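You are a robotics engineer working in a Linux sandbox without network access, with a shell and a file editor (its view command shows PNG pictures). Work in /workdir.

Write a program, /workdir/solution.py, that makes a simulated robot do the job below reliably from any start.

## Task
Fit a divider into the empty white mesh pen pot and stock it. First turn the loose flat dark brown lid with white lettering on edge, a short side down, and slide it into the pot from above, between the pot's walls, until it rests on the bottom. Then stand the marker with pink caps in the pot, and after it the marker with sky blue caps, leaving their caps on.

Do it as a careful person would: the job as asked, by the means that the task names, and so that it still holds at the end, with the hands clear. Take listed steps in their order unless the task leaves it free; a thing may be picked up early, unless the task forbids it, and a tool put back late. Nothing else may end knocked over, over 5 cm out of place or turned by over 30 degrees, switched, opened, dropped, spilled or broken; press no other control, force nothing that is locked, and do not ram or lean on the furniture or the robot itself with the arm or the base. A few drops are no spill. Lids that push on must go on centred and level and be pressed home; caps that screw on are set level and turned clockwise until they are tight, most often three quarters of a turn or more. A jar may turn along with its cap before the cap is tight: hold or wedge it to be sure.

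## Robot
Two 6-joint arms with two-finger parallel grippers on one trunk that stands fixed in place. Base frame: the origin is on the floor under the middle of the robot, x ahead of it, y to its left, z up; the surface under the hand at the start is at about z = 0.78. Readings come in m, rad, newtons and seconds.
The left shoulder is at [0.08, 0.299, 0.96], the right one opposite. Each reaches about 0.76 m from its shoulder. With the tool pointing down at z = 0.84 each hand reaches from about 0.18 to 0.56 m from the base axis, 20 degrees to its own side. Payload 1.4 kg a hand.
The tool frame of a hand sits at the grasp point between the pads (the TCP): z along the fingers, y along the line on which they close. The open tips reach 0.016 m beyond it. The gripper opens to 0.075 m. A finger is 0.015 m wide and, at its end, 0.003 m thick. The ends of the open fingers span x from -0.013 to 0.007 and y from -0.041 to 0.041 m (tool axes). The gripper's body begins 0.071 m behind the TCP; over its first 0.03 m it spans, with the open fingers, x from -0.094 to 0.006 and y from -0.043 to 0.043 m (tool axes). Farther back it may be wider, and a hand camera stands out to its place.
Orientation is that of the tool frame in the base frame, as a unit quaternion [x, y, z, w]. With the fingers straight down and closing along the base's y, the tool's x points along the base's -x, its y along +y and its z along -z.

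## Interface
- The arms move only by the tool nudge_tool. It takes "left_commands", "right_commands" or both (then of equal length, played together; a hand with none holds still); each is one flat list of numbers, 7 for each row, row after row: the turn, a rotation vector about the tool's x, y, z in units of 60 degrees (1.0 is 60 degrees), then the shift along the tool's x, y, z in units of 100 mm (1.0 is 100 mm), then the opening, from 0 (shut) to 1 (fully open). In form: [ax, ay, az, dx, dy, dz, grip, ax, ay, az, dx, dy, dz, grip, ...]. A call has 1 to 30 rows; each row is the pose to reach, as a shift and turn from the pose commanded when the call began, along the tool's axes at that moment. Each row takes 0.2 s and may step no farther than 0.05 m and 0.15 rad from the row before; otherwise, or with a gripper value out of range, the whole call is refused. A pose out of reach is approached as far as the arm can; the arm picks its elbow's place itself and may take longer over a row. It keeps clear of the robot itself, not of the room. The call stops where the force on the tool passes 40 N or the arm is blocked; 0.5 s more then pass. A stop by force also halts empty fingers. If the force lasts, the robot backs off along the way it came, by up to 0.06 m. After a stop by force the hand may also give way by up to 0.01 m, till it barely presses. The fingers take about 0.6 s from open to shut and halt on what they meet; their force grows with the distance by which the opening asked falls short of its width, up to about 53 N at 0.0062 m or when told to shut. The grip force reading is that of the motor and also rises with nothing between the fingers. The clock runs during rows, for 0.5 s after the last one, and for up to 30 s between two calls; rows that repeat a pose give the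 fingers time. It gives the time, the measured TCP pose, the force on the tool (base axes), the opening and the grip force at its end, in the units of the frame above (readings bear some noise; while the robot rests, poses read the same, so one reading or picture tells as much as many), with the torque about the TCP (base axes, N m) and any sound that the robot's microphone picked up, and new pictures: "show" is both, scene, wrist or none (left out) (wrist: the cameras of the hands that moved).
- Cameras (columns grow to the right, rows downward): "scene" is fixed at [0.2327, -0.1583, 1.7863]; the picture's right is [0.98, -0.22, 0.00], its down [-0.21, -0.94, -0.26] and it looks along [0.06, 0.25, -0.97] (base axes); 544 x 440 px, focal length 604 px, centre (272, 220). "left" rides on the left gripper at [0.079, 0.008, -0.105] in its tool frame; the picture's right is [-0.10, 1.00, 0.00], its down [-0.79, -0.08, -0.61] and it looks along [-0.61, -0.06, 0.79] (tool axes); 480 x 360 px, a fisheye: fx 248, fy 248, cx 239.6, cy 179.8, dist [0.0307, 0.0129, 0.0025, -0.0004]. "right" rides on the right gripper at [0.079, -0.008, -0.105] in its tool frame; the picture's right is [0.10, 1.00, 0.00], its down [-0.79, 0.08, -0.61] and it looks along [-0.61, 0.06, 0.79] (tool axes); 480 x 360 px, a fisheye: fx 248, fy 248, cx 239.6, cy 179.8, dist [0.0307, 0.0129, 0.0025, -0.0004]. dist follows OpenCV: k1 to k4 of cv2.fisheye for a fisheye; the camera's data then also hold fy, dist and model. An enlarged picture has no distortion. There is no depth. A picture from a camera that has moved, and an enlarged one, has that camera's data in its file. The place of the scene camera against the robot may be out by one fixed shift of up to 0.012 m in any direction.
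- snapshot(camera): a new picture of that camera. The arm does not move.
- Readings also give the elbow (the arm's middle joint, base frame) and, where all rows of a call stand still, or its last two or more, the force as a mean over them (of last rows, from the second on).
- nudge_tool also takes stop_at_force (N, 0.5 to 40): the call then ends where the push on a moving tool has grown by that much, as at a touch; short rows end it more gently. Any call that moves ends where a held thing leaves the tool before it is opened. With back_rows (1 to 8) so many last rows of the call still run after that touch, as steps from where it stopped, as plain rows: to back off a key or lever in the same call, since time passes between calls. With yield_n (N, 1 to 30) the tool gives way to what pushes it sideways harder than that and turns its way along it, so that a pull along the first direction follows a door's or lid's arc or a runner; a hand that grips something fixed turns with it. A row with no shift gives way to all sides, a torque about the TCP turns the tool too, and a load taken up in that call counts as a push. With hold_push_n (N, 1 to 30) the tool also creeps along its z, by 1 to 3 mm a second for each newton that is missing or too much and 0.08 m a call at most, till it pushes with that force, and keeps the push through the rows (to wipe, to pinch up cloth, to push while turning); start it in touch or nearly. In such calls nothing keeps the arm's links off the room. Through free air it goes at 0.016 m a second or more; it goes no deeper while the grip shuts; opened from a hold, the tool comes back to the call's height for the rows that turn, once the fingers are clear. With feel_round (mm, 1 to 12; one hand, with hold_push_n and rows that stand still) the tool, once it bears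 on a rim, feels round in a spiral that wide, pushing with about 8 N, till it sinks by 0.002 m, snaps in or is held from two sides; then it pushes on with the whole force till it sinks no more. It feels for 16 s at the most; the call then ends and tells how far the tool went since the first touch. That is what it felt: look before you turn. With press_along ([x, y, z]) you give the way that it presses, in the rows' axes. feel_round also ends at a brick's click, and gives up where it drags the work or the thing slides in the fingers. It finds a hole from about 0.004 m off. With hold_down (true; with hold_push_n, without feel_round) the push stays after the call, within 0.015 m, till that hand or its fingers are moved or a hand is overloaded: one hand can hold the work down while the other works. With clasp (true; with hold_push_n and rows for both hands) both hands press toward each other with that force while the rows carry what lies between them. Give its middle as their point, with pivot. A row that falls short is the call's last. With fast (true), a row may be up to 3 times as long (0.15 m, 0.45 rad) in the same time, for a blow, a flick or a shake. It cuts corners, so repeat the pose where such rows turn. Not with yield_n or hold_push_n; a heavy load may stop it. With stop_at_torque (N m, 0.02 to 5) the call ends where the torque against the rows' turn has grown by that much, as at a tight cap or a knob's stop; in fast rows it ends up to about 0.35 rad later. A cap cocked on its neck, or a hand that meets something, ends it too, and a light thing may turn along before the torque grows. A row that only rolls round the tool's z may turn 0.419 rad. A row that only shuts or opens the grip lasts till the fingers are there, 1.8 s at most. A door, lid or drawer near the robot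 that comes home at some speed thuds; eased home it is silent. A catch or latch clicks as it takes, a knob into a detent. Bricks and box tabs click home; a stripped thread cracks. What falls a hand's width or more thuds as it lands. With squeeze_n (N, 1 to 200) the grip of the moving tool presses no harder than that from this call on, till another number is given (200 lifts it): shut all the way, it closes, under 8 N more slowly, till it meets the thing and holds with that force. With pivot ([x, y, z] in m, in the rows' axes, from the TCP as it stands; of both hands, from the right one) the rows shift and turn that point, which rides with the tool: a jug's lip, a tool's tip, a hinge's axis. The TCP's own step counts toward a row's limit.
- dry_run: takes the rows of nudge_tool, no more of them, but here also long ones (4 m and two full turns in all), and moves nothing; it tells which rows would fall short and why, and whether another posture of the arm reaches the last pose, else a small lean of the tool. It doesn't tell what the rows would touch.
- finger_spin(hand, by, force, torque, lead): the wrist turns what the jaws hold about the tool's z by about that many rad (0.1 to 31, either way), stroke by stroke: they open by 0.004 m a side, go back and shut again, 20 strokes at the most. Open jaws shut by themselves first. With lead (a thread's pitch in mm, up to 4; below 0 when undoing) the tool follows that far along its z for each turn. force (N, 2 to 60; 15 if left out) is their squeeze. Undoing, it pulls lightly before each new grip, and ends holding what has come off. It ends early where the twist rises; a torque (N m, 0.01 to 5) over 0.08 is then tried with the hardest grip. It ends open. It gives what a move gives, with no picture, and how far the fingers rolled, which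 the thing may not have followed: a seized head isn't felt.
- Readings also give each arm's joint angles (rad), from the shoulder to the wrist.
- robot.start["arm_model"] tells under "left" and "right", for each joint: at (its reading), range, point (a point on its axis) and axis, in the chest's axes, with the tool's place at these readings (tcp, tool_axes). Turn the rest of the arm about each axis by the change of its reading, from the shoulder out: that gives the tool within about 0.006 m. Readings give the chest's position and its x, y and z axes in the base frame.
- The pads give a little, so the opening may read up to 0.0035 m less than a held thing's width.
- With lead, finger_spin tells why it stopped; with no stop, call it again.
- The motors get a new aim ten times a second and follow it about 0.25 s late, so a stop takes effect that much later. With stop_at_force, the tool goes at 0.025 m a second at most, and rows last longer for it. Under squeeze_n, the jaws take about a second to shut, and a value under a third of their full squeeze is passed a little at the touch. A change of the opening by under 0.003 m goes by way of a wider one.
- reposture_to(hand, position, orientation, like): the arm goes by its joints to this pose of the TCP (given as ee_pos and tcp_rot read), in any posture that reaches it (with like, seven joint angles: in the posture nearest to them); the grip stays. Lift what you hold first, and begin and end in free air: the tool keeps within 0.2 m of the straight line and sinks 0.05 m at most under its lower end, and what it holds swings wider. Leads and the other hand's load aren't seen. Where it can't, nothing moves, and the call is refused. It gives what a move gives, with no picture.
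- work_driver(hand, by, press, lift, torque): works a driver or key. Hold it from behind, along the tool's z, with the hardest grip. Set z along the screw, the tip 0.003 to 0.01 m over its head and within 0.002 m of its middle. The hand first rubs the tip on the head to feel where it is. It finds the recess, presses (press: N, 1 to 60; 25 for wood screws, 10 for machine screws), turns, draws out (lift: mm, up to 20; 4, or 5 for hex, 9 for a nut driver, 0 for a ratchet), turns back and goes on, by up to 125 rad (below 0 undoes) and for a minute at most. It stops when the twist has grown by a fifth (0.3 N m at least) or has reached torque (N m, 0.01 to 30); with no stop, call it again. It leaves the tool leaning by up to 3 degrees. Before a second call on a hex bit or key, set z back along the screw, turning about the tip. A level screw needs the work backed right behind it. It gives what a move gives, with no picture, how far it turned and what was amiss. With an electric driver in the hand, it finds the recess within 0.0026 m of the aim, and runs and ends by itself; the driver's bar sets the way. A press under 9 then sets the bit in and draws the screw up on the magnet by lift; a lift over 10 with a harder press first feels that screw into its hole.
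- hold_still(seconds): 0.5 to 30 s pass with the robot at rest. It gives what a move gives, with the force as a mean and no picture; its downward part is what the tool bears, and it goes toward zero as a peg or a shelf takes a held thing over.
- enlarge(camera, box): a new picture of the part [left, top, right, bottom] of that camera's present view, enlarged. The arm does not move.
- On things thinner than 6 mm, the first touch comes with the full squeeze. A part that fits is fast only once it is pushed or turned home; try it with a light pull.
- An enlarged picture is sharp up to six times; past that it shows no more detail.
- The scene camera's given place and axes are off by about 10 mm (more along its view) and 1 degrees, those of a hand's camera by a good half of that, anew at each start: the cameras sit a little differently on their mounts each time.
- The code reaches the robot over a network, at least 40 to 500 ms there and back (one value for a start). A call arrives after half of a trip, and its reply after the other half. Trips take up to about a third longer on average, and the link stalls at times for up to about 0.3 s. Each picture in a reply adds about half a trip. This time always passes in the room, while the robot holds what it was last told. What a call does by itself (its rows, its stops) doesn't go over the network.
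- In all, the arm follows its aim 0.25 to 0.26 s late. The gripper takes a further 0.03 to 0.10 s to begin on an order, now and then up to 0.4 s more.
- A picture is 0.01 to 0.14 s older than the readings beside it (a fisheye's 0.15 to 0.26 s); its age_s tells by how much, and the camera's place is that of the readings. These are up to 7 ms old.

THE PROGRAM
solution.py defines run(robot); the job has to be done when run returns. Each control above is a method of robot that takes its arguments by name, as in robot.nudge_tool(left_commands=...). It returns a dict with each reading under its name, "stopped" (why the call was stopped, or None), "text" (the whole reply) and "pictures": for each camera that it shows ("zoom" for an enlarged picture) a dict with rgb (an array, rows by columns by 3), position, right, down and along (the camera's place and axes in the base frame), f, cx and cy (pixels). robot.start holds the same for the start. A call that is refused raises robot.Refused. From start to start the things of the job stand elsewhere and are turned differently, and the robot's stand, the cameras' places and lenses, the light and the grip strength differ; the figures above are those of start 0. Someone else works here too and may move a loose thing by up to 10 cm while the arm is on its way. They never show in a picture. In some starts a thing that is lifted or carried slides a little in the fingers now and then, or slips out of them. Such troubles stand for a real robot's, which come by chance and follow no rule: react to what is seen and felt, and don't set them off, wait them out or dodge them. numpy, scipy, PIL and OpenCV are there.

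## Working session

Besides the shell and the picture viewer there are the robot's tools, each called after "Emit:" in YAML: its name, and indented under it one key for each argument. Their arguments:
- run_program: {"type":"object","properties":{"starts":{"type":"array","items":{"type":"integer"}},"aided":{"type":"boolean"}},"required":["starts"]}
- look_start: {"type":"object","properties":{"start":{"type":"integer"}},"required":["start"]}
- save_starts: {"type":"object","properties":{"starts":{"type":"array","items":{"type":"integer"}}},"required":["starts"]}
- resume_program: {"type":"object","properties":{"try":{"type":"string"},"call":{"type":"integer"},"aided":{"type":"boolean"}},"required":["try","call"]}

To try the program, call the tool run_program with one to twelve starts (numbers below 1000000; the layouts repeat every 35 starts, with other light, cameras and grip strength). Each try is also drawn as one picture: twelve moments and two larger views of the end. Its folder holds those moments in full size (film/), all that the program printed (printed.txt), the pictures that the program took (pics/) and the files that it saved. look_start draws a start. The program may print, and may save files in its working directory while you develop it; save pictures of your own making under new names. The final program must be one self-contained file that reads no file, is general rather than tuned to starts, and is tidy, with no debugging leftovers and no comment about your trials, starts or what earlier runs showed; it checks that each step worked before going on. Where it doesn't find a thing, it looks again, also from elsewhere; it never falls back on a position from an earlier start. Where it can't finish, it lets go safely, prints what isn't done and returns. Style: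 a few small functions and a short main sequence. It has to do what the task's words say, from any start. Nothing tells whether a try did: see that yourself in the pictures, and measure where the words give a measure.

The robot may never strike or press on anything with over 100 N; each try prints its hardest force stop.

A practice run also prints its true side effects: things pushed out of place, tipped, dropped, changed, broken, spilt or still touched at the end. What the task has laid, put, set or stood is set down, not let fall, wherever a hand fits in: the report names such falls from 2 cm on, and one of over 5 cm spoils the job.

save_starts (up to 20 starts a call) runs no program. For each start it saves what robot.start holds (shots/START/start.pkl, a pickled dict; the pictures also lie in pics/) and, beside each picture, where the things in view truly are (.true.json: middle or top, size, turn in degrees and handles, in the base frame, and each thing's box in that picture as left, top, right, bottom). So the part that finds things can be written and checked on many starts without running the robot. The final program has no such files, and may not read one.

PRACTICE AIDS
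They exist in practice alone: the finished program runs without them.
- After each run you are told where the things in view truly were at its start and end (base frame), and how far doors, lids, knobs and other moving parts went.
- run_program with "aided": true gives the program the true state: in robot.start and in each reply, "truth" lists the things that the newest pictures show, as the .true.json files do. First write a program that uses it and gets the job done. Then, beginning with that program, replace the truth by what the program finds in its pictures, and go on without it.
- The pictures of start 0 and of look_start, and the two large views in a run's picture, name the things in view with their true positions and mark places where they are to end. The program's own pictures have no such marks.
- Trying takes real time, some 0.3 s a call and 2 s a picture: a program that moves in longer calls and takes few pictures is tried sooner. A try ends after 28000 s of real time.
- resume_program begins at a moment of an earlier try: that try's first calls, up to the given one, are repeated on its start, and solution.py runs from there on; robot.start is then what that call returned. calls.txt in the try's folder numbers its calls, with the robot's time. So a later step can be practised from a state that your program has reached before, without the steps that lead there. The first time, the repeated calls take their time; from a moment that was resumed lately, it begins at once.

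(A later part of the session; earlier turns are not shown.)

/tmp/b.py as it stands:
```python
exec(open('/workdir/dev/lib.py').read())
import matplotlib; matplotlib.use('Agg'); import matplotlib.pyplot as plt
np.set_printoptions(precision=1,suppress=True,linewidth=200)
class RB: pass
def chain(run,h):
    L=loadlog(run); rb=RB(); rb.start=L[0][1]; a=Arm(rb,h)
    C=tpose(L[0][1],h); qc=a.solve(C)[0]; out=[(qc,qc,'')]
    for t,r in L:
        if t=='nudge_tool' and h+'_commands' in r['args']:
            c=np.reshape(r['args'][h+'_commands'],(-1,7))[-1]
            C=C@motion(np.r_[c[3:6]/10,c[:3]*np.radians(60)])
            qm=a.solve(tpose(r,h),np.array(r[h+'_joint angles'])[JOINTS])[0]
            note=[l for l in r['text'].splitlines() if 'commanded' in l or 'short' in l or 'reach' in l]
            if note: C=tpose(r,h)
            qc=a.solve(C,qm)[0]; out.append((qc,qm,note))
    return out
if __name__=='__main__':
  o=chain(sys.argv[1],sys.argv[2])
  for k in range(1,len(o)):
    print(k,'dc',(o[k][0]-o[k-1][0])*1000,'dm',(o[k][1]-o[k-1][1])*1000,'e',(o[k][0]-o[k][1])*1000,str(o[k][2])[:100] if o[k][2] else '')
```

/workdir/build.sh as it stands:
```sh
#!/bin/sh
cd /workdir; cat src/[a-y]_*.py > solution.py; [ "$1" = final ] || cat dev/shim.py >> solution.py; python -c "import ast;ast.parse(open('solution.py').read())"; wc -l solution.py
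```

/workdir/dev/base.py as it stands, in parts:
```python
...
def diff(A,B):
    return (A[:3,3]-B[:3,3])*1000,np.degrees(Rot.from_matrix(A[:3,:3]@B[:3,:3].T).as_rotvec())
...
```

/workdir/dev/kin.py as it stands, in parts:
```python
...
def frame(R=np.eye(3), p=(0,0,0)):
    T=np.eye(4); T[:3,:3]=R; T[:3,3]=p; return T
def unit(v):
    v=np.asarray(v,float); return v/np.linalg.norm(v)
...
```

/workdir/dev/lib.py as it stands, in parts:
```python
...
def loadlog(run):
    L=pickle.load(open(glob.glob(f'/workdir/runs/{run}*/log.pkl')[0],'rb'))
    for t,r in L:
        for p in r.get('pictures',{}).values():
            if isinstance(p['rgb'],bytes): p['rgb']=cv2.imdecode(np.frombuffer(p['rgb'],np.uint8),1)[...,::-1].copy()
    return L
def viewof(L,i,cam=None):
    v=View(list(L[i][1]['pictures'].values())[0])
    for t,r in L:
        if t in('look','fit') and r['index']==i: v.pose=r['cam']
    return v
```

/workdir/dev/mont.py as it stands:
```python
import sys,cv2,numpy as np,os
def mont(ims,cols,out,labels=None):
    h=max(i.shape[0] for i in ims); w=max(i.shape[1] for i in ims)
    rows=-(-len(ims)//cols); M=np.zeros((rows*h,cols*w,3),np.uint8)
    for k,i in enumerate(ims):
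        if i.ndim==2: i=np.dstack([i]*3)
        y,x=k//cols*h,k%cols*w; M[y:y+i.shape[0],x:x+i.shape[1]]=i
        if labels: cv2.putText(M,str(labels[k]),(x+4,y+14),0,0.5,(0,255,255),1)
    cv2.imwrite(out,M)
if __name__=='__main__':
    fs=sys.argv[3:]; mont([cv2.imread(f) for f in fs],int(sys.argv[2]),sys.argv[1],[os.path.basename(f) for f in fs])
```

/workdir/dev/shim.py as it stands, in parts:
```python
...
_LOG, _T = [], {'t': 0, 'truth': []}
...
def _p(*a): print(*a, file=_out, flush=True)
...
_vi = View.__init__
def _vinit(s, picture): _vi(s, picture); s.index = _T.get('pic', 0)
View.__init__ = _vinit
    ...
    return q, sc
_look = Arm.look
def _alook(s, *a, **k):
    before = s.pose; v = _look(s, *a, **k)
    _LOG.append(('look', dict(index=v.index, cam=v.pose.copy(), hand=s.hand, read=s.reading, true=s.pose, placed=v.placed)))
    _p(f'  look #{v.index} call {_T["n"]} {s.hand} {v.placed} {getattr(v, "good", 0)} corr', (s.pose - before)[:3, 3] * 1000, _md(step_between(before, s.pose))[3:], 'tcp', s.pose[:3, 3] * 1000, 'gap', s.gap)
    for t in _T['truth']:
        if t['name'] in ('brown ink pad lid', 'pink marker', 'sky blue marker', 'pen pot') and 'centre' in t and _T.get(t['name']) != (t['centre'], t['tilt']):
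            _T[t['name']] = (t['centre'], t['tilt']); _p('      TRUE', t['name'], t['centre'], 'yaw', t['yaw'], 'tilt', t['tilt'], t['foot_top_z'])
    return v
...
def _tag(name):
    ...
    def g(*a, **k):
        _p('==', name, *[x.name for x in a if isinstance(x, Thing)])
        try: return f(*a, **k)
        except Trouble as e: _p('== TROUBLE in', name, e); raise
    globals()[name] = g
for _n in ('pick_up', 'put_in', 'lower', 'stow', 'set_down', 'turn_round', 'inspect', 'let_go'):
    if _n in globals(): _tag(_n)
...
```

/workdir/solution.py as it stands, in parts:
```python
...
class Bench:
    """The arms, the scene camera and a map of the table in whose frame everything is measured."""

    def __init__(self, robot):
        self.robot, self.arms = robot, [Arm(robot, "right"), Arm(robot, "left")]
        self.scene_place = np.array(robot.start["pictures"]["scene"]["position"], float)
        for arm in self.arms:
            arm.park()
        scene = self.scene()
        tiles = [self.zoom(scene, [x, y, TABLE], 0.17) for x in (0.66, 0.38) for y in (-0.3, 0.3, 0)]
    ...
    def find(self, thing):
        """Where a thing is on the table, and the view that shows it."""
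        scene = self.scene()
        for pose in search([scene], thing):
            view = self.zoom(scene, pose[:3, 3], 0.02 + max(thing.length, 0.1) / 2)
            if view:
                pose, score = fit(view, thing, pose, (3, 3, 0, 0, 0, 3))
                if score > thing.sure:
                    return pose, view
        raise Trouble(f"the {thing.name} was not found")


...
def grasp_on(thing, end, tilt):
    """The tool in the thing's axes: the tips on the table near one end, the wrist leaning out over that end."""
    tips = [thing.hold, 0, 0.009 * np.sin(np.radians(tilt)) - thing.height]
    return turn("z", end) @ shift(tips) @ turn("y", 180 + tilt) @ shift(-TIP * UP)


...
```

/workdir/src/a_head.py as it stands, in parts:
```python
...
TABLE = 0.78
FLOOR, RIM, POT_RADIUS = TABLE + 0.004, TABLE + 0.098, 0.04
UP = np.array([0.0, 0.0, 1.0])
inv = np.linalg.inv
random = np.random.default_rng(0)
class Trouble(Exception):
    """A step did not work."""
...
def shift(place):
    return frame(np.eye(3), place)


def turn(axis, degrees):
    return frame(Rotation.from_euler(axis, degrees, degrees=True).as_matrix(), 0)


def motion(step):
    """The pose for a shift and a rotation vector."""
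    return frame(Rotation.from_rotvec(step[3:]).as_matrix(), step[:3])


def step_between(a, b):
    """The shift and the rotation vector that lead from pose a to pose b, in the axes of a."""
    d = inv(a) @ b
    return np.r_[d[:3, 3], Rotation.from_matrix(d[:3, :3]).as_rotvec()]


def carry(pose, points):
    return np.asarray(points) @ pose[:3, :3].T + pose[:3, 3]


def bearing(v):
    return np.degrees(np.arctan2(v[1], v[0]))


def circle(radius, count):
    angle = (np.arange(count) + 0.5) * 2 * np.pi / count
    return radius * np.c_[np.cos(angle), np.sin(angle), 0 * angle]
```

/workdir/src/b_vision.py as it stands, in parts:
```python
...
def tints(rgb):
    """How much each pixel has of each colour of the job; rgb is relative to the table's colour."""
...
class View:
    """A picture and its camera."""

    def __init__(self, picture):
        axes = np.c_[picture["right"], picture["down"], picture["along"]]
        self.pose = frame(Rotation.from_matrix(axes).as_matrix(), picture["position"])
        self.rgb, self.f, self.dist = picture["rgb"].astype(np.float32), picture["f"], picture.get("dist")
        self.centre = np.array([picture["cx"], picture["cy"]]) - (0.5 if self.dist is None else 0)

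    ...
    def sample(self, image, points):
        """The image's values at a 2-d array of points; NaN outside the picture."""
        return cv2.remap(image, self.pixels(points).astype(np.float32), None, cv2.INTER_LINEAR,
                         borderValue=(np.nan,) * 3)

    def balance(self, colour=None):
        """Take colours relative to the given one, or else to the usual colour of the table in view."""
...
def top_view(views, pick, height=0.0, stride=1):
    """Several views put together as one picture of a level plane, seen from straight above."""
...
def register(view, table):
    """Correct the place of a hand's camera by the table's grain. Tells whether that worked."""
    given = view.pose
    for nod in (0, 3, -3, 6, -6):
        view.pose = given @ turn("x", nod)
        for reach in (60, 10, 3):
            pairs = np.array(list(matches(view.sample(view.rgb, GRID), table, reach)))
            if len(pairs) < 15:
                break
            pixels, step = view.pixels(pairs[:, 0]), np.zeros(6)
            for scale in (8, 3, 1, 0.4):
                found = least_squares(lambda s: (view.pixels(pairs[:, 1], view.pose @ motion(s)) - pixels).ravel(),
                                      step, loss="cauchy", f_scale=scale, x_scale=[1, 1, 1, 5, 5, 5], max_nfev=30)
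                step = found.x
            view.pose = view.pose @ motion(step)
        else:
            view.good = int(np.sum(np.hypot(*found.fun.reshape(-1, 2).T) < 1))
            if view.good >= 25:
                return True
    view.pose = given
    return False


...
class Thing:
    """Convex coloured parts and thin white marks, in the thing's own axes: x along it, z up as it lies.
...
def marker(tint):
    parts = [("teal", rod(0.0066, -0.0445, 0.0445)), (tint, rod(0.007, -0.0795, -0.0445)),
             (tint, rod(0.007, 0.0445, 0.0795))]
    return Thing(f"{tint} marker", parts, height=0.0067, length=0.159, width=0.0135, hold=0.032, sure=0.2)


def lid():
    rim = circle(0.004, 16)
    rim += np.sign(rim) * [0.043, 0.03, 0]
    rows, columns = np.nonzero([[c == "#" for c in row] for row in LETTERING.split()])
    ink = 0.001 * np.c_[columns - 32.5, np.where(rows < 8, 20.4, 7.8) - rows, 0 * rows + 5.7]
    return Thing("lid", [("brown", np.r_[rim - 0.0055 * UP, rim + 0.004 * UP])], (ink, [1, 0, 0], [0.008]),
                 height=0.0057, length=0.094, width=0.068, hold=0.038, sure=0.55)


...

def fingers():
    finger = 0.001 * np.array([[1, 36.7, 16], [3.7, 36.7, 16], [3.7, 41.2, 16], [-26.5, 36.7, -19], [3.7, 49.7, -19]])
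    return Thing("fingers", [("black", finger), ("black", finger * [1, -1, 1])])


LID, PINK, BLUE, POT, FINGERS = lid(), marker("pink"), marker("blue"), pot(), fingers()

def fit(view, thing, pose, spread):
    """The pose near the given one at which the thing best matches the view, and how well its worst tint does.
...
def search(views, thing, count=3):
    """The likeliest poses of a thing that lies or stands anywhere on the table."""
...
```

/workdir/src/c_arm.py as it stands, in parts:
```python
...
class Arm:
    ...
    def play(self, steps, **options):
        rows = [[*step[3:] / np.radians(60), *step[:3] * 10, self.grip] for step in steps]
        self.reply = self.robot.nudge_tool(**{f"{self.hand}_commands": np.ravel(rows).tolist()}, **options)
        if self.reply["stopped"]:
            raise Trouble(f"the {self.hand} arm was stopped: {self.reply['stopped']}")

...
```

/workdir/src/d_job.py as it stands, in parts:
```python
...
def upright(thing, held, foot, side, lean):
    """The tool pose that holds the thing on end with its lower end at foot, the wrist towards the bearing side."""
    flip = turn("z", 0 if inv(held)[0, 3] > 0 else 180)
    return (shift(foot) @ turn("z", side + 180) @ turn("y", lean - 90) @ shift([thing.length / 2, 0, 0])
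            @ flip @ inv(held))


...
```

```bash
cd /workdir; sed -i '/matplotlib/d' /tmp/b.py; sed -i 's/precision=1/precision=0/' /tmp/b.py; cp /tmp/b.py dev/chain.py; python dev/chain.py 009_start0 right | sed 's/\. / /g; s/\.\]/]/g'
```

```text
1 dc [   0   10 -196  186    0    0] dm [  -1    2 -188  182    0    1] e [ 1  9 -8  4 -0 -1] 
2 dc [-260 -200  186 -144  -63   85] dm [-257 -185  167 -128  -55   83] e [ -2  -6  11 -11  -9   1] 
3 dc [ 587  390   82 -398 -371 1554] dm [ 581  377   93 -411 -374 1550] e [ 4  7 -0  2 -6  5] 
4 dc [ 161  108   22 -109 -102  428] dm [ 159  107   16  -99 -100  425] e [ 6  7  6 -8 -8  8] 
5 dc [  11  152   94 -159   -3   -4] dm [  13  150   95 -166   -7    4] e [ 4 10  5 -1 -5 -1] 
6 dc [ -4   2  -0   8   5 -10] dm [-3  3  2  5  1 -9] e [ 3  8  3  2 -1 -2] 
7 dc [ -1  49  20 -69   7  -0] dm [ -0  45  16 -55   4  -1] e [  2  11   7 -11   2  -1] 
8 dc [ -1   4   4 -13   3   1] dm [-1  9  3 -9 -0  1] e [  2   6   8 -15   6  -1] 
9 dc [-0 -5  1 -4  3 -0] dm [  1  -1   6 -15   2   1] e [ 0  2  4 -4  7 -1] 
10 dc [-1 -5 -4 11  1 -1] dm [ 0 -1  1 -0 -0  0] e [-1 -3 -2  8  8 -2] 
11 dc [ -2  39   6 -46   2  -2] dm [ -0  28  -2 -35   1  -3] e [-2  9  6 -4  9 -2] 
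12 dc [ -1  12   7 -12   1   1] dm [-2 12  7 -9 -1  1] e [-1  9  6 -6 10 -2] 
13 dc [-0  0 -0 -0 -0  0] dm [ 1 -0  2 -1 -2  0] e [-2  9  4 -5 12 -2] 
14 dc [  1 -79 -19  98  -0   1] dm [ -1 -60  -9  90   4  -1] e [  0 -11  -7   3   8  -0] 
15 dc [   4 -269 -384  651   -0    5] dm [   1 -269 -384  652   -0    1] e [  4 -11  -7   1   8   4] 
16 dc [  445   184  -424  -230   473 -1692] dm [  445   172  -442  -207   474 -1682] e [  5   1  11 -22   7  -7] 
17 dc [  31   12  -29  -17   32 -117] dm [  30    6  -13  -31   33 -120] e [ 5  7 -4 -8  7 -3] 
18 dc [ 156 -311  706 -870  -16   97] dm [ 155 -292  695 -870  -10   91] e [  6 -12   7  -8   1   3] 
19 dc [  3  28  61 -99   7  12] dm [  6   7  56 -93   7  11] e [  3   9  11 -14   1   4] 
20 dc [-4 21  4 -6 -1  1] dm [ -3  24   6 -10  -0  -1] e [  2   6   9 -11  -0   7] 
21 dc [-0 -3 -1  3 -1  2] dm [-0  1 -3  4 -2 -1] e [  2   2  10 -11   0  10] 
22 dc [-0 -4  2 -1  1  4] dm [ 0 -1  2 -3  2 11] e [ 1 -2 10 -9 -1  3] 
23 dc [ -3  -1  -8  11   1 -10] dm [-2  0  1 -1  1 -1] e [-1 -2  2  3 -1 -6] 
24 dc [-2 -1 -9 13 -0 -9] dm [ 0 -1  0  7  4 -6] e [-3 -2 -8  9 -5 -9] 
25 dc [-2  0 -9  6 -5 -3] dm [ -3   0  -3   9  -6 -10] e [ -2  -3 -14   6  -4  -2] 
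26 dc [ 1 -0 -6 -3  2  7] dm [-1 -1 -6  1 -0  1] e [ -1  -2 -14   1  -2   4] 
27 dc [  -2   33   73 -110   -5    6] dm [ -3  24  50 -96  -6   5] e [  0   7   9 -13  -1   6] 
28 dc [  1  10  23 -15   1   1] dm [  3   4  35 -25   5   8] e [-1 12 -2 -3 -5 -0] 
29 dc [ -2   5 -11  10  -4  -6] dm [-3  7 -4 10 -8 -4] e [  0  10 -10  -2  -0  -3] 
30 dc [ 2 -2 -7  0  4 -3] dm [ 0 -1 -3 -0  1 -1] e [  1   9 -14  -2   3  -5] 
31 dc [   5   75   57 -125   10   -8] dm [   2   76   36 -115    3   -7] e [  4   8   7 -11  10  -5] 
32 dc [  3  -0  22 -11   8  -0] dm [  3   0  23 -19  12   0] e [ 4  8  6 -4  6 -6] 
33 dc [ 0 -1 -1  8 -4 -1] dm [ 3  0 -0  5  1 -2] e [ 1  6  5 -1  0 -5] 
34 dc [ 2 -0 -1  3 -5 -1] dm [ 1 -1  0  3 -2 -2] e [ 2  7  4 -1 -4 -4] 
35 dc [ 1  0 -1  0 -4  2] dm [ 1 -0  0 -0  1  1] e [ 3  7  2 -0 -9 -3] 
36 dc [  1  50  38 -88  -3   3] dm [  1  50  30 -76  -6  -0] e [  3   7  10 -12  -6   1] 
37 dc [-0  0 -0 -0 -0 -0] dm [-1  0  1 -1 -6 -0] e [  4   7   9 -11   0   1] 
38 dc [  -3 -280  194   87   -2   -2] dm [  -2 -262  192   66   -1   -3] e [  4 -12  11   9  -1   2] 
39 dc [    0   599 -1459  1345     8    13] dm [    3   576 -1435  1344     7    14] e [  1  11 -13  10  -0   1] 
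40 dc [   0  126 -318  309    2    3] dm [   1  161 -368  338    4    1] e [  0 -24  37 -20  -2   3] 
41 dc [-0  0 -0  0 -0 -0] dm [-1  1 -1  1 -1 -1] e [  1 -25  38 -21  -1   4] 
42 dc [ 0 -0  0 -0  0  0] dm [ 0 -1  2 -1  0  0] e [  1 -25  36 -21  -1   3] 
43 dc [-1224  -715  1077  -127   -23  -289] dm [-1221  -732  1108  -145   -23  -280] e [-2 -7  5 -2 -2 -6] 
44 dc [-211 -123  188  -23   -2  -51] dm [-215 -129  188  -21   -3  -54] e [ 2 -2  5 -5 -2 -2] 
```

```bash
cd /workdir; cat > /tmp/c.py <<'E'
import sys; sys.argv=['x']; __name__='m'
exec(open('/workdir/dev/chain.py').read())
np.set_printoptions(precision=1,suppress=True,linewidth=200)
import re,collections
cnt=collections.Counter()
for run in ['009_start0','009_start1','009_start2','007_start0','007_start1','007_start3','007_start8']:
  try: L=loadlog(run)
  except Exception as e: print(run,e); continue
  for t,r in L:
    if t=='nudge_tool':
      for l in r['text'].splitlines():
        if not re.match(r'(left|right)_|time|chest|stops so',l): cnt[re.sub(r'[-\d.]+','#',l)[:200]]+=1
  for h in ('left','right'):
    o=chain(run,h)
    if len(o)<8: continue
    dm=np.diff([x[1] for x in o],axis=0)*1000; e=np.array([x[0]-x[1] for x in o[1:]])*1000; dc=np.diff([x[0] for x in o],axis=0)*1000
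    s=''
    for j in range(6):
      for sg in (1,-1):
        m=(sg*dm[:,j]>(4 if j==0 else 10))&(sg*dm[:,j]<300)&(abs(e).max(1)<20)
        s+=' %5.1f±%.1f(%d)'%(np.median(e[m,j]),np.std(e[m,j]),m.sum()) if m.sum()>1 else '      --      '
      s+=' |'
    print(run[2:],h[0],s)
for k,v in cnt.items(): print(v,k)
E
python /tmp/c.py
```

```text
9_start0 l    3.1±1.3(16)  -3.2±4.6(5) |  10.5±2.4(16) -13.6±2.7(6) |   3.6±4.9(20) -11.0±4.6(8) |   5.7±3.4(11)  -5.4±5.6(26) |   7.7±4.9(5)  -5.9±6.0(11) |   5.7±4.6(6)  -5.7±3.2(6) |
9_start0 r    5.4±1.3(5)  -0.2±2.0(2) |   8.4±1.5(9) -11.0±3.8(6) |   6.8±4.1(13)  -6.3±2.1(2) |   4.3±2.9(3)  -7.5±4.3(15) |   6.2±0.5(2)  -5.1±4.4(4) |   2.9±1.3(5)  -2.9±1.6(4) |
9_start1 l    3.8±2.2(6)  -2.1±1.4(6) |  10.7±3.3(14) -12.5±4.7(8) |   3.9±5.5(16)  -5.9±9.5(5) |   3.7±8.4(6)  -5.0±4.4(23) |   4.5±2.8(3)  -6.6±1.9(7) |   9.1±1.5(3)  -2.9±3.2(7) |
9_start1 r    4.2±0.3(4)  -8.2±0.8(2) |   5.5±3.0(11)  -9.4±3.0(4) |   5.8±5.1(12)  -9.4±2.2(3) |   9.8±4.5(4)  -3.6±5.7(17) |   2.9±0.9(3) -10.5±1.4(4) |   5.6±1.1(6)  -7.4±0.6(2) |
9_start2 r    3.5±2.9(2)  -2.1±0.5(2) |   4.7±4.3(5)      --       |   3.0±3.1(6)  -8.9±2.3(2) |   6.2±1.4(2)  -4.9±3.4(5) |      --        -5.7±1.2(3) |  10.2±4.8(3)      --       |
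95 right joints allow a turn about the tool's z of: [#, #]
143 left joints allow a turn about the tool's z of: [#, #]
1 left hand out of reach, approached as far as the arm can: row # (row #: joint # at its end (# is at the shoulder); short by # m and # rad)
1 stopped in row # (left hand): the arm was blocked (hand on something outside); the commanded pose is now the measured one
1 stopped in row # (right hand): the force on the tool passed its limit at # N (the readings are from after the stop); the commanded pose is now the measured one
```

```bash
cd /workdir; cat > /tmp/d.py <<'E'
exec(open('/workdir/dev/lib.py').read())
L=loadlog('009_start0')
idx=[i for i,(t,r) in enumerate(L) if r.get('pictures') and 'zoom' in r['pictures']]
print(idx)
ims=[cv2.resize(viewof(L,i).rgb.astype(np.uint8)[...,::-1],(480,360)) for i in (53,106,110+0*idx[0],149,155,174,200,208,250,270,288,296) if L[i][1].get('pictures')]
ims+=[cv2.resize(viewof(L,i).rgb.astype(np.uint8)[...,::-1],(480,360)) for i in idx if 108<i<116 or 209<i<216][:1]
mont(ims,4,'/tmp/m.png',[str(k) for k in range(len(ims))])
for t in L[26][1]['truth']:
    if 'pink' in t['name']: print(t)
E
python /tmp/d.py
```

```text
[8, 9, 10, 11, 12, 13, 15, 19, 22, 113, 116, 214, 217]
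{'name': 'pink marker', 'centre': [0.37, 0.215, 0.787], 'size': [0.013, 0.013, 0.118], 'yaw': 0.0, 'tilt': 90, 'foot_top_z': [0.78, 0.793]}
{'name': 'pink fine tip cap', 'centre': [0.37, 0.138, 0.787], 'size': [0.014, 0.013, 0.035], 'yaw': 180.0, 'tilt': 90, 'foot_top_z': [0.78, 0.793]}
{'name': 'pink brush tip cap', 'centre': [0.37, 0.262, 0.787], 'size': [0.014, 0.013, 0.035], 'yaw': 0.0, 'tilt': 90, 'foot_top_z': [0.78, 0.793]}
```

View /tmp/m.png

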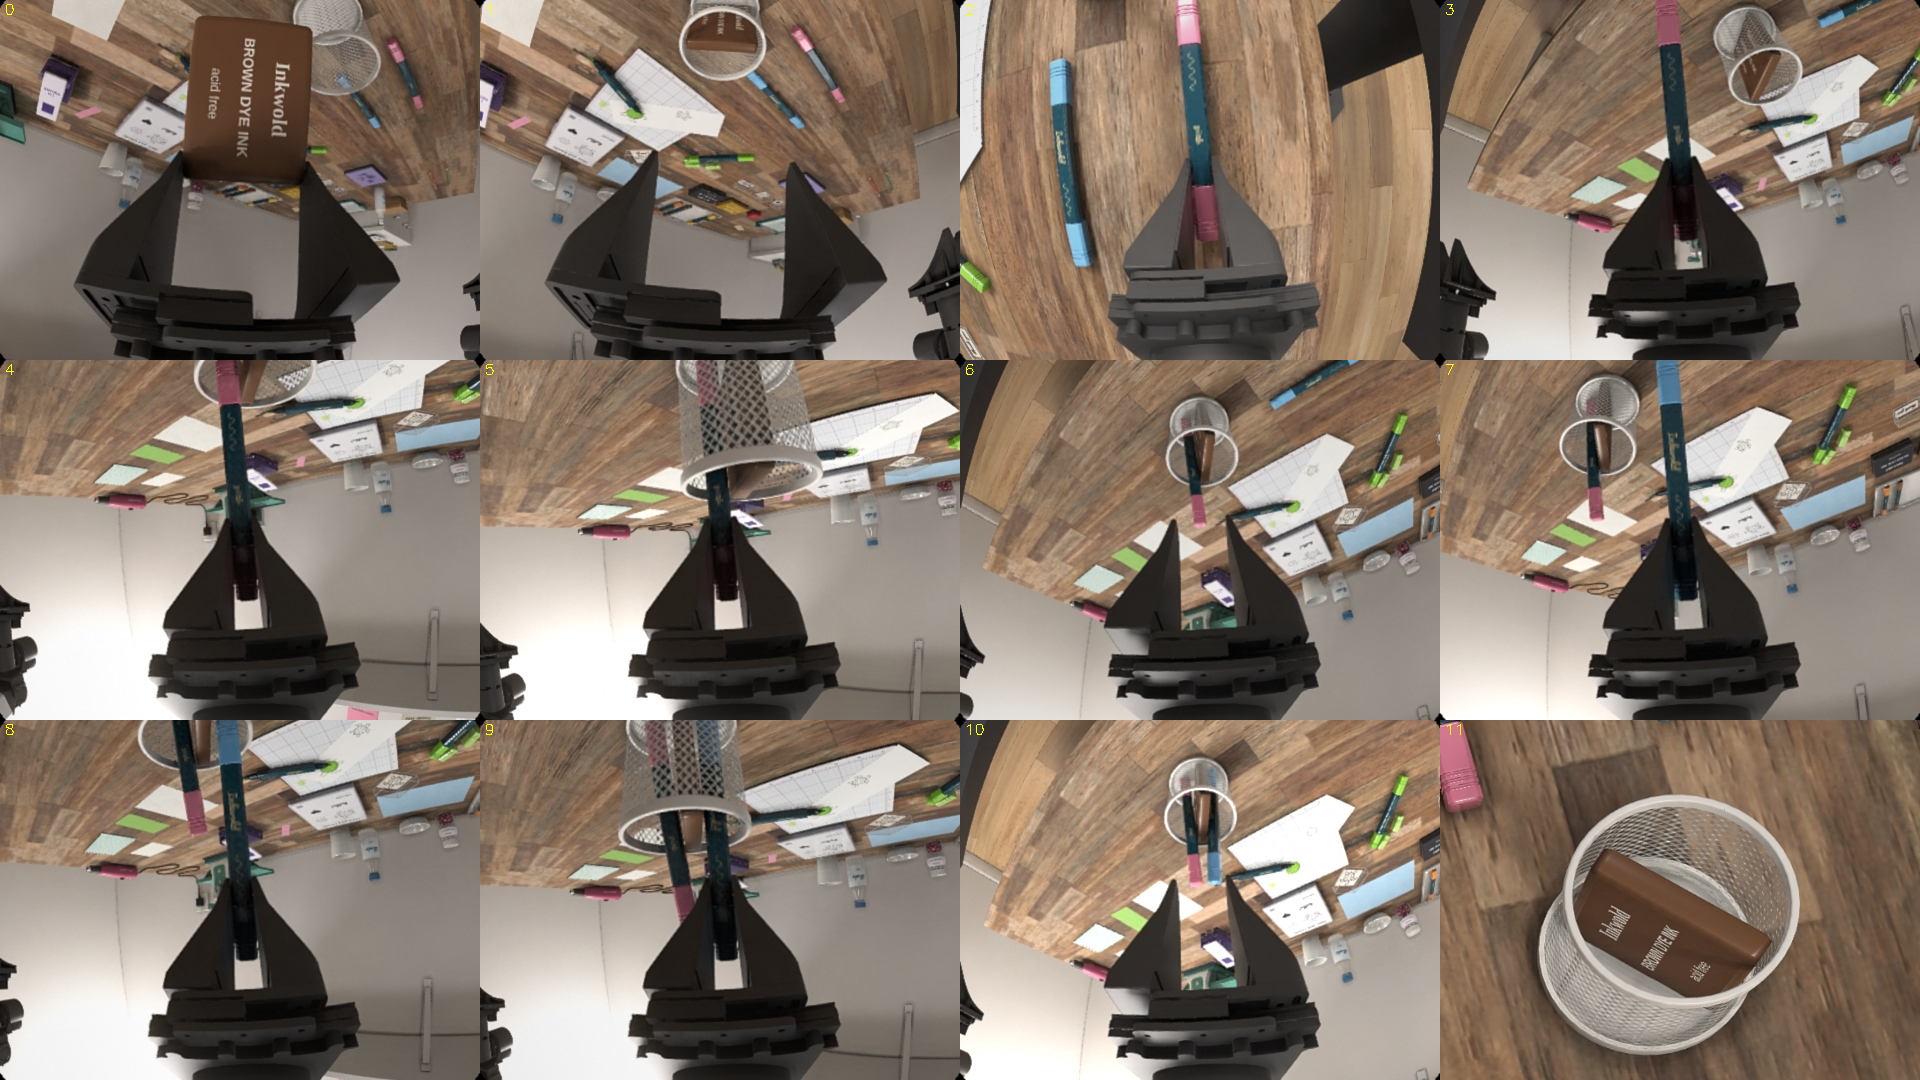

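```bash
cd /workdir; cp -r src dev/src_v1; cat > src/c_arm.py <<'E'
# ---------------------------------------------------------------- the arms

JOINTS = [0, 1, 3, 4, 5, 6]
SLACK = 0.001 * np.array([3.5, 10, 7, 6, 6, 5])  # friction keeps each joint so far behind its aim
TIP = 0.016
CLEAR = TABLE + 0.2  # above everything on the table


def leaning(place, side, tilt):
    """A tool pose whose wrist and camera lie towards the bearing side, tilted by so many degrees from upright."""
    return shift(place) @ turn("z", side + 180) @ turn("y", 180 - tilt)


class Arm:
    """One arm. Its poses are true ones: the readings, corrected by what its camera last saw of the table."""

    def __init__(self, robot, hand):
        self.robot, self.hand, self.reply = robot, hand, robot.start
        model, chest = robot.start["arm_model"][hand], np.array(robot.start["chest position"])
        self.rest, self.range = np.array(model["at"])[JOINTS], np.array(model["range"])[JOINTS] + [0.03, -0.03]
        self.points, self.axes = np.array(model["point"])[JOINTS] + chest, unit(np.array(model["axis"])[JOINTS])
        self.tool = frame(Rotation.from_matrix(np.transpose(model["tool_axes"])).as_matrix(), model["tcp"] + chest)
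        self.offset, self.twist = np.zeros(3), np.eye(4)
        self.aim, self.grip = self.angles, 1.0
        self.load = self.held = self.source = None  # what it holds, its pose in the tool, where it lay
        view = View(robot.start["pictures"][hand], hand).balance()
        self.camera = inv(fit(view, FINGERS, self.pose, (6, 4, 7, 0.5, 0.5, 0.5))[0]) @ view.pose

    @property
    def reading(self):
        return frame(Rotation.from_quat(self.reply[f"{self.hand}_tcp_rot"]).as_matrix(),
                     self.reply[f"{self.hand}_ee_pos"])

    @property
    def pose(self):
        return shift(self.offset) @ self.reading @ self.twist

    @property
    def angles(self):
        return self.solve(self.pose, np.array(self.reply[f"{self.hand}_joint angles"])[JOINTS])[0]

    @property
    def gap(self):
        return self.reply[f"{self.hand}_finger_gap"]

    def forward(self, angles):
        """The tool's reading at these joint angles, and how the joints move it."""
        pose, points, axes = np.eye(4), [], []
        for rotation, point, axis in zip(Rotation.from_rotvec(self.axes * (angles - self.rest)[:, None]).as_matrix(),
                                         self.points, self.axes):
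            points.append(carry(pose, point))
            axes.append(pose[:3, :3] @ axis)
            pose = pose @ frame(rotation, point - rotation @ point)
        pose = pose @ self.tool
        return pose, np.c_[np.cross(axes, pose[:3, 3] - points) @ pose[:3, :3], 0.2 * (axes @ pose[:3, :3])].T

    def solve(self, target, angles=None):
        """Joint angles for a pose, and how far they keep from the joints' stops (below 0: out of reach)."""
        target = shift(-self.offset) @ target @ inv(self.twist)
        if angles is None:
            angles = np.array([-np.radians(bearing(target[:3, 3] - self.points[0])), 0.4, 1.8, 0.8, 1.57, 0])
        for _ in range(30):
            pose, effect = self.forward(angles)
            miss = step_between(pose, target) * [1, 1, 1, 0.2, 0.2, 0.2]
            if np.linalg.norm(miss) < 2e-5:
                return angles, np.min((angles[:, None] - self.range) * [1, -1])
            change = effect.T @ np.linalg.solve(effect @ effect.T + 1e-5 * np.eye(6), miss)
            angles = angles + change * min(1, 0.3 / np.abs(change).max())
        return angles, -9

    def reach(self, target, angles=None):
        """Joint angles for a pose, or for one close by if a joint's stop is in the way."""
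        angles, margin = self.solve(target, angles)
        if margin < -0.2:
            raise Trouble(f"the {self.hand} arm does not reach that far")
        return np.clip(angles, *self.range.T)

    def raised(self, angles):
        """These angles with the shoulder lifted until the hand and its load are clear of everything."""
        ends = carry(self.held, np.outer([-0.5, 0.5], [self.load.length, 0, 0])) if self.load else [TIP * UP]
        while carry(self.forward(angles)[0], ends)[:, 2].min() < CLEAR:
            angles = angles - [0, 0.02, 0, 0, 0, 0]
        return angles

    def play(self, aims, **options):
        """Send joint angles as rows, and keep track of the aim that the motors were last given."""
        steps = [step_between(self.forward(self.aim)[0], self.forward(aim)[0]) for aim in aims]
        rows = [[*step[3:] / np.radians(60), *step[:3] * 10, self.grip] for step in steps]
        self.reply = self.robot.nudge_tool(**{f"{self.hand}_commands": np.ravel(rows).tolist()}, **options)
        self.aim = self.angles if self.reply["stopped"] or "out of reach" in self.reply["text"] else aims[-1]
        if self.reply["stopped"]:
            raise Trouble(f"the {self.hand} arm was stopped: {self.reply['stopped']}")

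    def follow(self, path):
        """Go through joint angles, from the present ones on, aiming ahead of each joint by its slack."""
        lead, aims = self.aim - path[0], [self.aim]
        for here, there in zip(path, path[1:]):
            way = np.tanh((there - here) / 0.001)
            lead = way * np.clip(np.sign(way) * lead, 0.8 * SLACK, 1.6 * SLACK)
            count = int(np.abs(there + lead - aims[-1]) @ [1.3, 1.3, 1, 1, 1, 1] / 0.085) + 1
            aims += list(np.linspace(aims[-1], there + lead, count + 1)[1:])
        aims.append(aims[-1])
        for k in range(1, len(aims), 30):
            self.play(aims[k:k + 30])

    def move(self, target, within=1.0):
        """Go to the target in a straight line, and again while the readings are more than `within` off."""
        for _ in range(3):
            step, path = step_between(self.pose, target), [self.angles]
            for part in np.linspace(0, 1, int(np.linalg.norm(step[:3]) / 0.008) + 2)[1:]:
                path.append(self.reach(self.pose @ motion(part * step), path[-1]))
            self.follow(path)
            if np.linalg.norm(step_between(self.pose, target) * [1, 1, 1, 0.07, 0.07, 0.07]) < within:
                break

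    def travel(self, target):
        """Swing over to the target, high above the table."""
        first, last = self.angles, self.reach(target)
        self.follow([first, *map(self.raised, np.linspace(first, last, 6)), last])

    def set_grip(self, opening, **options):
        self.grip = opening
        self.play([self.aim] * 3, **options)

    def look(self, table):
        """A picture from the hand's camera, by which the arm also learns where it truly is."""
        view = View(self.robot.snapshot(camera=self.hand)["pictures"][self.hand], self.hand)
        view.pose = self.pose @ self.camera
        register(view.balance(), table)
        true = view.pose @ inv(self.camera)
        self.offset, self.twist = true[:3, 3] - self.reading[:3, 3], frame(self.reading[:3, :3].T @ true[:3, :3], 0)
        return view

    def park(self):
        """Lift the hand and take it aside, out of the scene camera's way."""
        sign = 1 if self.hand == "left" else -1
        aside = leaning([0.27, 0.45 * sign, CLEAR + 0.05], 180 + 20 * sign, 10)
        if np.linalg.norm((self.pose - aside)[:3, 3]) > 0.03:
            if self.pose[2, 3] < RIM:
                self.move(shift((RIM - self.pose[2, 3]) * UP) @ self.pose)
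            self.travel(aside)


E
python - <<'E'
import re
s=open('/workdir/src/b_vision.py').read()
s=s.replace('''    def __init__(self, picture):
        axes = np.c_[picture["right"], picture["down"], picture["along"]]
        self.pose = frame(Rotation.from_matrix(axes).as_matrix(), picture["position"])
''','''    def __init__(self, picture, camera):
        axes = np.c_[picture["right"], picture["down"], picture["along"]]
        self.camera, self.given = camera, frame(Rotation.from_matrix(axes).as_matrix(), picture["position"])
        self.pose = self.given.copy()
''')
s=s.replace('''            view.good = int(np.sum(np.hypot(*found.fun.reshape(-1, 2).T) < 1))
            if view.good >= 25:
                return True
''','''            if np.sum(np.hypot(*found.fun.reshape(-1, 2).T) < 1) >= 25:
                return True
''')
open('/workdir/src/b_vision.py','w').write(s)
s=open('/workdir/dev/lib.py').read()
s=s.replace("v=View(list(L[i][1]['pictures'].values())[0])","v=View(list(L[i][1]['pictures'].values())[0],'x')")
open('/workdir/dev/lib.py','w').write(s)
E
cat > /tmp/e.py <<'E'
exec(open('/workdir/dev/lib.py').read())
np.set_printoptions(precision=2,suppress=True,linewidth=200)
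class RB: pass
rb=RB(); rb.start=pickle.load(open('/workdir/shots/1/start.pkl','rb'))
a=Arm(rb,'left'); b=Arm(rb,'right')
# IK robustness over sampled postures
rg=np.random.default_rng(1); bad=0; N=400; t=time.time()
for k in range(N):
    q=np.array([rg.uniform(-.8,1.3),rg.uniform(-.4,1.2),rg.uniform(.8,2.6),rg.uniform(-1.2,1.5),rg.uniform(.7,2.4),rg.uniform(-2,2)])
    r,m=a.solve(a.forward(q)[0])
    if abs(r-q).max()>.01: bad+=1; print(q,r,m)
print(bad,(time.time()-t)/N)
print(a.solve(leaning([0.27,.45,1.03],200,10)), b.solve(leaning([0.27,-.45,1.03],160,10)))
E
python /tmp/e.py
```

```text
[-0.11  1.11  2.54  1.48  0.77  1.31] [-0.11 -2.97  4.22 -2.4   0.77  1.31] -1.4683533721216233
[-0.43 -0.29  0.93 -1.01  0.85  1.34] [ 2.71 -0.45  0.89 -0.07  2.29 -1.81] 0.2224578295031514
[-0.18  0.22  1.1  -1.    2.18  1.47] [-0.17  0.2   1.14  5.28  2.18  1.48] -9
[ 1.28  1.02  2.6   1.37  1.83 -0.78] [-1.86 -3.11  2.45  1.95  1.31  2.36] -1.6013362582842072
[0.86 1.13 2.47 0.98 1.43 1.07] [ 4.   -1.11  4.44 -1.64  1.71 -2.08] -1.4205590934224461
[0.64 0.98 2.35 1.16 1.03 1.93] [ 0.64  0.98  2.35  1.16  1.03 -4.36] -2.3280105292918645
[ 0.36 -0.1   0.96 -1.01  1.78  0.51] [ 0.36 -0.1   0.96  5.27  1.78  0.51] -3.768902923366541
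[-0.68 -0.35  0.99 -0.51  0.78  0.39] [ 2.46 -0.45  0.97 -0.65  2.36 -2.76] -0.7271774658984067
[ 0.89  0.16  1.31 -1.17  0.89 -1.47] [ 0.89  0.16  1.31  5.11  0.89 -1.47] -3.603687340587708
9 0.0021253156661987303
(array([-0.61, -0.03,  1.64,  1.36,  1.53, -0.25]), np.float64(0.14251195251934434)) (array([-0.61, -0.03,  1.64,  1.36,  1.53, -0.25]), np.float64(0.14231069314946243))
```

```bash
cd /workdir; python - <<'E'
s=open('/workdir/src/c_arm.py').read()
s=s.replace('''            angles = angles + change * min(1, 0.3 / np.abs(change).max())
''','''            angles = (angles + change * min(1, 0.3 / np.abs(change).max()) + np.pi) % (2 * np.pi) - np.pi
''')
s=s.replace('''    def raised(self, angles):
        """These angles with the shoulder lifted until the hand and its load are clear of everything."""
        ends = carry(self.held, np.outer([-0.5, 0.5], [self.load.length, 0, 0])) if self.load else [TIP * UP]
        while carry(self.forward(angles)[0], ends)[:, 2].min() < CLEAR:
''','''    def lowest(self, pose):
        """The height of the fingertips, or of the load's lower end, at a pose."""
        ends = carry(self.held, np.outer([-0.5, 0.5], [self.load.length, 0, 0])) if self.load else [TIP * UP]
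        return carry(pose, ends)[:, 2].min()

    def raised(self, angles):
        """These angles with the shoulder lifted until the hand and its load are clear of everything."""
        while self.lowest(self.forward(angles)[0]) < CLEAR:
''')
s=s.replace('''        if np.linalg.norm((self.pose - aside)[:3, 3]) > 0.03:
            if self.pose[2, 3] < RIM:
                self.move(shift((RIM - self.pose[2, 3]) * UP) @ self.pose)
            self.travel(aside)
''','''        if np.linalg.norm((self.pose - aside)[:3, 3]) > 0.04:
            self.travel(aside)
''')
s=s.replace('''        """Swing over to the target, high above the table."""
''','''        """Rise, swing over to the target high above the table, and come down to it."""
        if self.lowest(self.pose) < RIM - 0.01:
            self.move(shift((RIM - self.lowest(self.pose)) * UP) @ self.pose)
''')
s=s.replace("CLEAR + 0.05]","CLEAR + 0.07]")
open('/workdir/src/c_arm.py','w').write(s)
s=open('/workdir/src/b_vision.py').read()
s=s.replace("hold=0.038","hold=0.034")
s=s.replace('''def fingers():''','''def divider():
    edge = np.mgrid[-0.031:0.031:2j, -0.0052:0.0052:2j, -0.003:0:2j].reshape(3, -1).T
    return Thing("divider", [("brown", edge)], sure=0.15)


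def fingers():''')
s=s.replace('''LID, PINK, BLUE, POT, FINGERS = lid(), marker("pink"), marker("blue"), pot(), fingers()''','''LID, PINK, BLUE, POT, DIVIDER, FINGERS = lid(), marker("pink"), marker("blue"), pot(), divider(), fingers()''')
open('/workdir/src/b_vision.py','w').write(s)
E
cat > src/d_job.py <<'E'
# ---------------------------------------------------------------- the workplace

class Bench:
    """The arms, the scene camera and a map of the table in whose frame everything is measured."""

    def __init__(self, robot):
        self.robot, self.arms, self.scene_error = robot, [Arm(robot, "right"), Arm(robot, "left")], np.eye(4)
        self.park()
        scene = self.scene()
        tiles = [self.zoom(scene, [x, y, TABLE], 0.17) for x in (0.66, 0.38) for y in (-0.3, 0.3, 0)]
        views = [scene] + [tile for tile in tiles if tile]
        self.table = top_view(views, lambda view: view.rgb)
        pose, view = self.find(LID)
        if view.camera == "scene":  # the known size of the lid's lettering tells how far away that camera is
            size = np.linalg.norm(fit(view, LID, pose, (1, 1, 0, 0, 0, 0.5, 2.5))[0][:3, 0])
            self.scene_error = shift((view.pose - pose)[:3, 3] * (1 / size - 1))
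            for view in views:
                view.pose = self.scene_error @ view.given
            self.table = top_view(views, lambda view: view.rgb)

    def park(self):
        for arm in self.arms:
            arm.park()

    def scene(self):
        view = View(self.robot.snapshot(camera="scene")["pictures"]["scene"], "scene")
        view.pose = self.scene_error @ view.given
        return view.balance()

    def zoom(self, wide, place, reach):
        """An enlarged view of a place in a wide view; None if it lies outside."""
        pixels = wide.pixels(place + circle(reach, 16))
        box = np.clip([pixels.min(0), pixels.max(0)], 0, wide.rgb.shape[1::-1]).astype(int)
        if np.min(box[1] - box[0]) < 30:
            return None
        view = View(self.robot.enlarge(camera=wide.camera, box=box.ravel().tolist())["pictures"]["zoom"], wide.camera)
        view.pose = wide.pose @ inv(wide.given) @ view.given
        points = (place + reach * random.uniform(-0.7, 0.7, (2000, 3)) * [1, 1, 0])[None]
        return view.balance(np.nanmedian(view.sample(view.rgb, points) / wide.sample(wide.rgb, points), axis=(0, 1)))

    def views(self):
        """The table as the scene camera sees it, and then as each empty hand does from above."""
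        yield self.scene()
        for arm, y in zip(self.arms, (-0.15, 0.15)):
            if not arm.load:
                self.park()
                arm.travel(leaning([0.32, y, CLEAR + 0.07], 180, 10))
                yield arm.look(self.table)

    def find(self, thing):
        """Where a thing is on the table, and the view that shows it."""
        for wide in self.views():
            for pose in search([wide], thing):
                view = self.zoom(wide, pose[:3, 3], max(thing.length / 2 + 0.025, 0.8 * thing.height))
                pose, score = fit(view or wide, thing, pose, (3, 3, 0, 0, 0, 3))
                if score > thing.sure:
                    self.park()
                    return pose, view or wide
        raise Trouble(f"the {thing.name} was not found")


def sight(view, thing, pose, spread):
    """The exact pose of a thing that should be near the given one."""
    pose, score = fit(view, thing, pose, spread)
    if score < thing.sure:
        raise Trouble(f"the {thing.name} is not where it was")
    return pose


# ---------------------------------------------------------------- picking up and setting down

HAND = 0.001 * np.array([[x, y, z] for x, z in ((0, 0), (0, -70), (-50, -70), (-94, -70), (-94, -130), (90, -105))
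                         for y in (-48, 0, 48)])


def grasp_on(thing, end, tilt):
    """The tool in the thing's axes: the tips on the table near one end, the wrist leaning out over that end."""
    tips = [thing.hold, 0, 0.009 * abs(np.sin(np.radians(tilt))) - thing.height]
    return turn("z", end) @ shift(tips) @ turn("y", 180 + tilt) @ shift(-TIP * UP)


def ease(arm, pose, pot):
    """How well an arm gets to a pose on the table, for its joints and for the pot; below 0 it does not."""
    room = np.linalg.norm((carry(pose, HAND) - pot[:3, 3])[:, :2], axis=1).min() - POT_RADIUS - 0.012
    return min(10 * room, *(arm.solve(shift(height * UP) @ pose)[1] for height in (0, 0.11)))


def choose_grasp(bench, thing, pose, pot, tilts=(30,)):
    grasps = [grasp_on(thing, end, tilt) for end in (0, 180) for tilt in tilts]
    return max(((ease(arm, pose @ grasp, pot), arm, grasp) for arm in bench.arms for grasp in grasps),
               key=lambda option: option[0])


def pick_up(bench, arm, thing, pose, grasp):
    """Come down on the thing by stages, looking at each, and lift it."""
    arm.set_grip(1)
    arm.travel(shift(0.1 * UP) @ pose @ grasp)
    pose = sight(arm.look(bench.table), thing, pose, (4, 4, 0.5, 0, 0, 3))
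    for height, within in ((0.045, 0.004), (0.017, 0.0012 if thing is LID else 0.003)):
        for _ in range(4):
            arm.move(shift(height * UP) @ pose @ grasp, within)
            pose = sight(arm.look(bench.table), thing, pose, (3, 3, 0.5, 0, 0, 2))
            if abs(step_between(shift(height * UP) @ pose @ grasp, arm.pose)[1]) < within:
                break
    arm.move(shift(-0.001 * UP) @ pose @ grasp, 0.002)
    pose = sight(arm.look(bench.table), thing, pose, (3, 3, 0.5, 0, 0, 2))
    if (arm.pose - pose @ grasp)[2, 3] > 0.0055:
        raise Trouble(f"the fingers did not get down round the {thing.name}")
    arm.set_grip(0, squeeze_n=30)
    if abs(arm.gap - thing.width) > 0.004:
        arm.set_grip(1)
        raise Trouble(f"the fingers did not close on the {thing.name}")
    arm.load, arm.held, arm.source = thing, inv(arm.pose) @ pose, arm.pose
    arm.move(shift(0.025 * UP) @ arm.pose)
    check_hold(arm, arm.look(bench.table))


def check_hold(arm, view):
    """See how the load now sits in the fingers."""
    pose, score = fit(view, arm.load, arm.pose @ arm.held, (4, 1.5, 3, 1.5 * (arm.load is LID), 3, 1.5))
    if arm.load is LID and score > 0.6 * LID.sure:
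        arm.held = inv(arm.pose) @ pose
    elif arm.load is not LID:
        arm.held = inv(arm.pose) @ fit(view, arm.load, arm.pose @ arm.held, (0, 2, 0, 0, 0, 1.5))[0]


def set_down(bench, arm, pose):
    """Lay the load on the table, with the tool at the given pose, and let go."""
    arm.travel(shift(0.1 * UP) @ pose)
    for height in (0.04, 0):
        arm.look(bench.table)
        arm.move(shift(height * UP) @ pose, 0.003)
    arm.load = None
    arm.set_grip(1)


def fetch(bench, thing, pot):
    """Get the thing into a hand; if it lies awkwardly, first lay it down where it can be taken by its end."""
    pose, _ = bench.find(thing)
    merit, arm, grasp = choose_grasp(bench, thing, pose, pot)
    if merit > 0:
        pick_up(bench, arm, thing, pose, grasp)
        return arm
    raise Trouble(f"the {thing.name} lies out of reach")


# ---------------------------------------------------------------- putting in

def upright(arm, foot, side, lean):
    """The tool pose that holds the load on end with its lower end at foot, the wrist towards the bearing side."""
    flip = turn("z", 0 if inv(arm.held)[0, 3] > 0 else 180)
    pose = (shift(foot) @ turn("z", side + 180) @ turn("y", lean - 90) @ shift([arm.load.length / 2, 0, 0])
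            @ flip @ inv(arm.held))
    return shift(max(RIM + 0.002 - carry(pose, [0.004, 0, TIP])[2], 0) * UP) @ pose


def find_divider(view, pot):
    """The pose of the lid's upper edge in the pot, and how well it shows."""
    return max((fit(view, DIVIDER, pot @ turn("z", yaw), (1, 6, 0, 0, 0, 15)) for yaw in range(0, 180, 45)),
               key=lambda found: found[1])


def caps_above(views, pot, thing):
    """The points above the pot at which all views show the colour of this marker's caps."""
    points = pot[:3, 3] + np.mgrid[-0.08:0.08:0.003, -0.08:0.08:0.003, 0.02:0.07:0.003].reshape(3, 54, -1).T
    return points[np.min([view.sample(view.tints[thing.parts[-1][0]], points) for view in views], axis=0) > 0.3]


def compartment(view, pot, taken):
    """The middle of the roomier half of the pot, or of the half opposite the way `taken`."""
    edge, score = find_divider(view, pot)
    if score < DIVIDER.sure:
        raise Trouble("the divider is not to be seen")
    off = (edge - pot)[:3, 3] @ edge[:3, 1]
    way = -np.sign(off if taken is None else taken @ edge[:3, 1])
    return edge[:3, 1] * (off + way * (POT_RADIUS + 0.004)) / 2


def put_in(bench, arm, pot):
    """Turn the load on end, lower it into the pot by stages, looking at each, and let go at the bottom."""
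    thing, side = arm.load, bearing(arm.points[0] - pot[:3, 3])
    back, across = turn("z", side)[:3, :2].T
    arm.travel(leaning(pot[:3, 3] + 0.13 * UP + 0.04 * back + 0.09 * across, side, 28))
    view = arm.look(bench.table)
    pot = sight(view, POT, pot, (3, 3, 0, 0, 0, 0))
    aside = np.zeros(3) if thing is LID else compartment(view, pot, bench.taken)
    lean, close = (0, 0.0015) if thing is LID else (6, 0.003)

    def goal(depth):
        foot = pot[:3, 3] + aside - depth * UP + (max(depth, 0) - 0.03) * np.tan(np.radians(lean)) * back
        return upright(arm, foot, side, lean)

    arm.travel(goal(-0.075 if thing is BLUE else -0.04))
    check_hold(arm, arm.look(bench.table))
    for depth, within in ((-0.012, close), (0.018, 2 * close), (0.055, 2 * close), (RIM - FLOOR + 0.002, 2 * close)):
        for _ in range(3):
            arm.move(goal(depth), within)
            view = arm.look(bench.table)
            if depth < 0.03:
                check_hold(arm, view)
            if np.abs(step_between(goal(depth), arm.pose)[:3] * [0.5, 1, 0.5]).max() < within:
                break
        fit(view, POT, pot, (2, 2, 1, 0, 0, 0))
        if (arm.pose - goal(depth))[2, 3] > 0.012:
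            raise Trouble(f"the {thing.name} did not go into the pot")
    arm.load, bench.taken = None, aside if thing is PINK else bench.taken
    arm.set_grip(1 if thing is LID else 0.4)
    arm.move(arm.pose @ shift(-0.07 * UP))


def inspect(bench, arm, pot):
    """Where the pot now is and what stands in it, seen from an empty hand and from the scene camera."""
    side = bearing(arm.points[0] - pot[:3, 3])
    arm.travel(leaning(pot[:3, 3] + 0.14 * UP + 0.06 * turn("z", side)[:3, 0], side, 25))
    near = arm.look(bench.table)
    arm.park()
    pot, far = bench.find(POT)
    inside = [thing for thing in (PINK, BLUE) if len(caps_above((near, far), pot, thing)) > 40]
    return pot, inside + [LID] * int(find_divider(far, pot)[1] > DIVIDER.sure)


def run(robot):
    bench = Bench(robot)
    bench.taken = None
    pot, inside, arm = bench.find(POT)[0], [], bench.arms[0]
    for _ in range(7):
        missing = [thing for thing in (LID, PINK, BLUE) if thing not in inside]
        if not missing:
            break
        try:
            arm = arm if arm.load else fetch(bench, missing[0], pot)
            put_in(bench, arm, pot)
        except Trouble as trouble:
            print(trouble)
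            for each in bench.arms:
                if each.load and each.gap < each.load.width - 0.006:
                    each.load = None
            bench.park()
            arm = next((each for each in bench.arms if each.load), arm)
        if arm.load:
            pot = bench.find(POT)[0]
        else:
            pot, inside = inspect(bench, arm, pot)
    print("missing:", [thing.name for thing in missing])
E
python - <<'E'
s=open('/workdir/dev/shim.py').read()
s=s.replace("def _vinit(s, picture): _vi(s, picture);","def _vinit(s, picture, camera): _vi(s, picture, camera);")
s=s.replace("_look = Arm.look","""_reg = register
def register(view, table):
    view.placed = _reg(view, table); return view.placed
_caps = caps_above
def caps_above(views, pot, thing):
    p = _caps(views, pot, thing); _p('    caps', thing.name, len(p), (p.mean(0) - pot[:3, 3]) * 1000 if len(p) else ''); return p
_look = Arm.look""")
s=s.replace("""{v.placed} {getattr(v, "good", 0)} corr""","""{v.placed} corr""")
s=s.replace("placed=v.placed)))","placed=v.placed, held=None if s.load is None else s.held.copy(), load=s.load and s.load.name)))")
s=s.replace("'lower', 'stow',","'fetch',")
s=s.replace("*[x.name for x in a if isinstance(x, Thing)]","*[x.name for x in a if isinstance(x, Thing)], 'call', _T.get('n')")
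open('/workdir/dev/shim.py','w').write(s)
E
./build.sh
```

```text
767 solution.py
```

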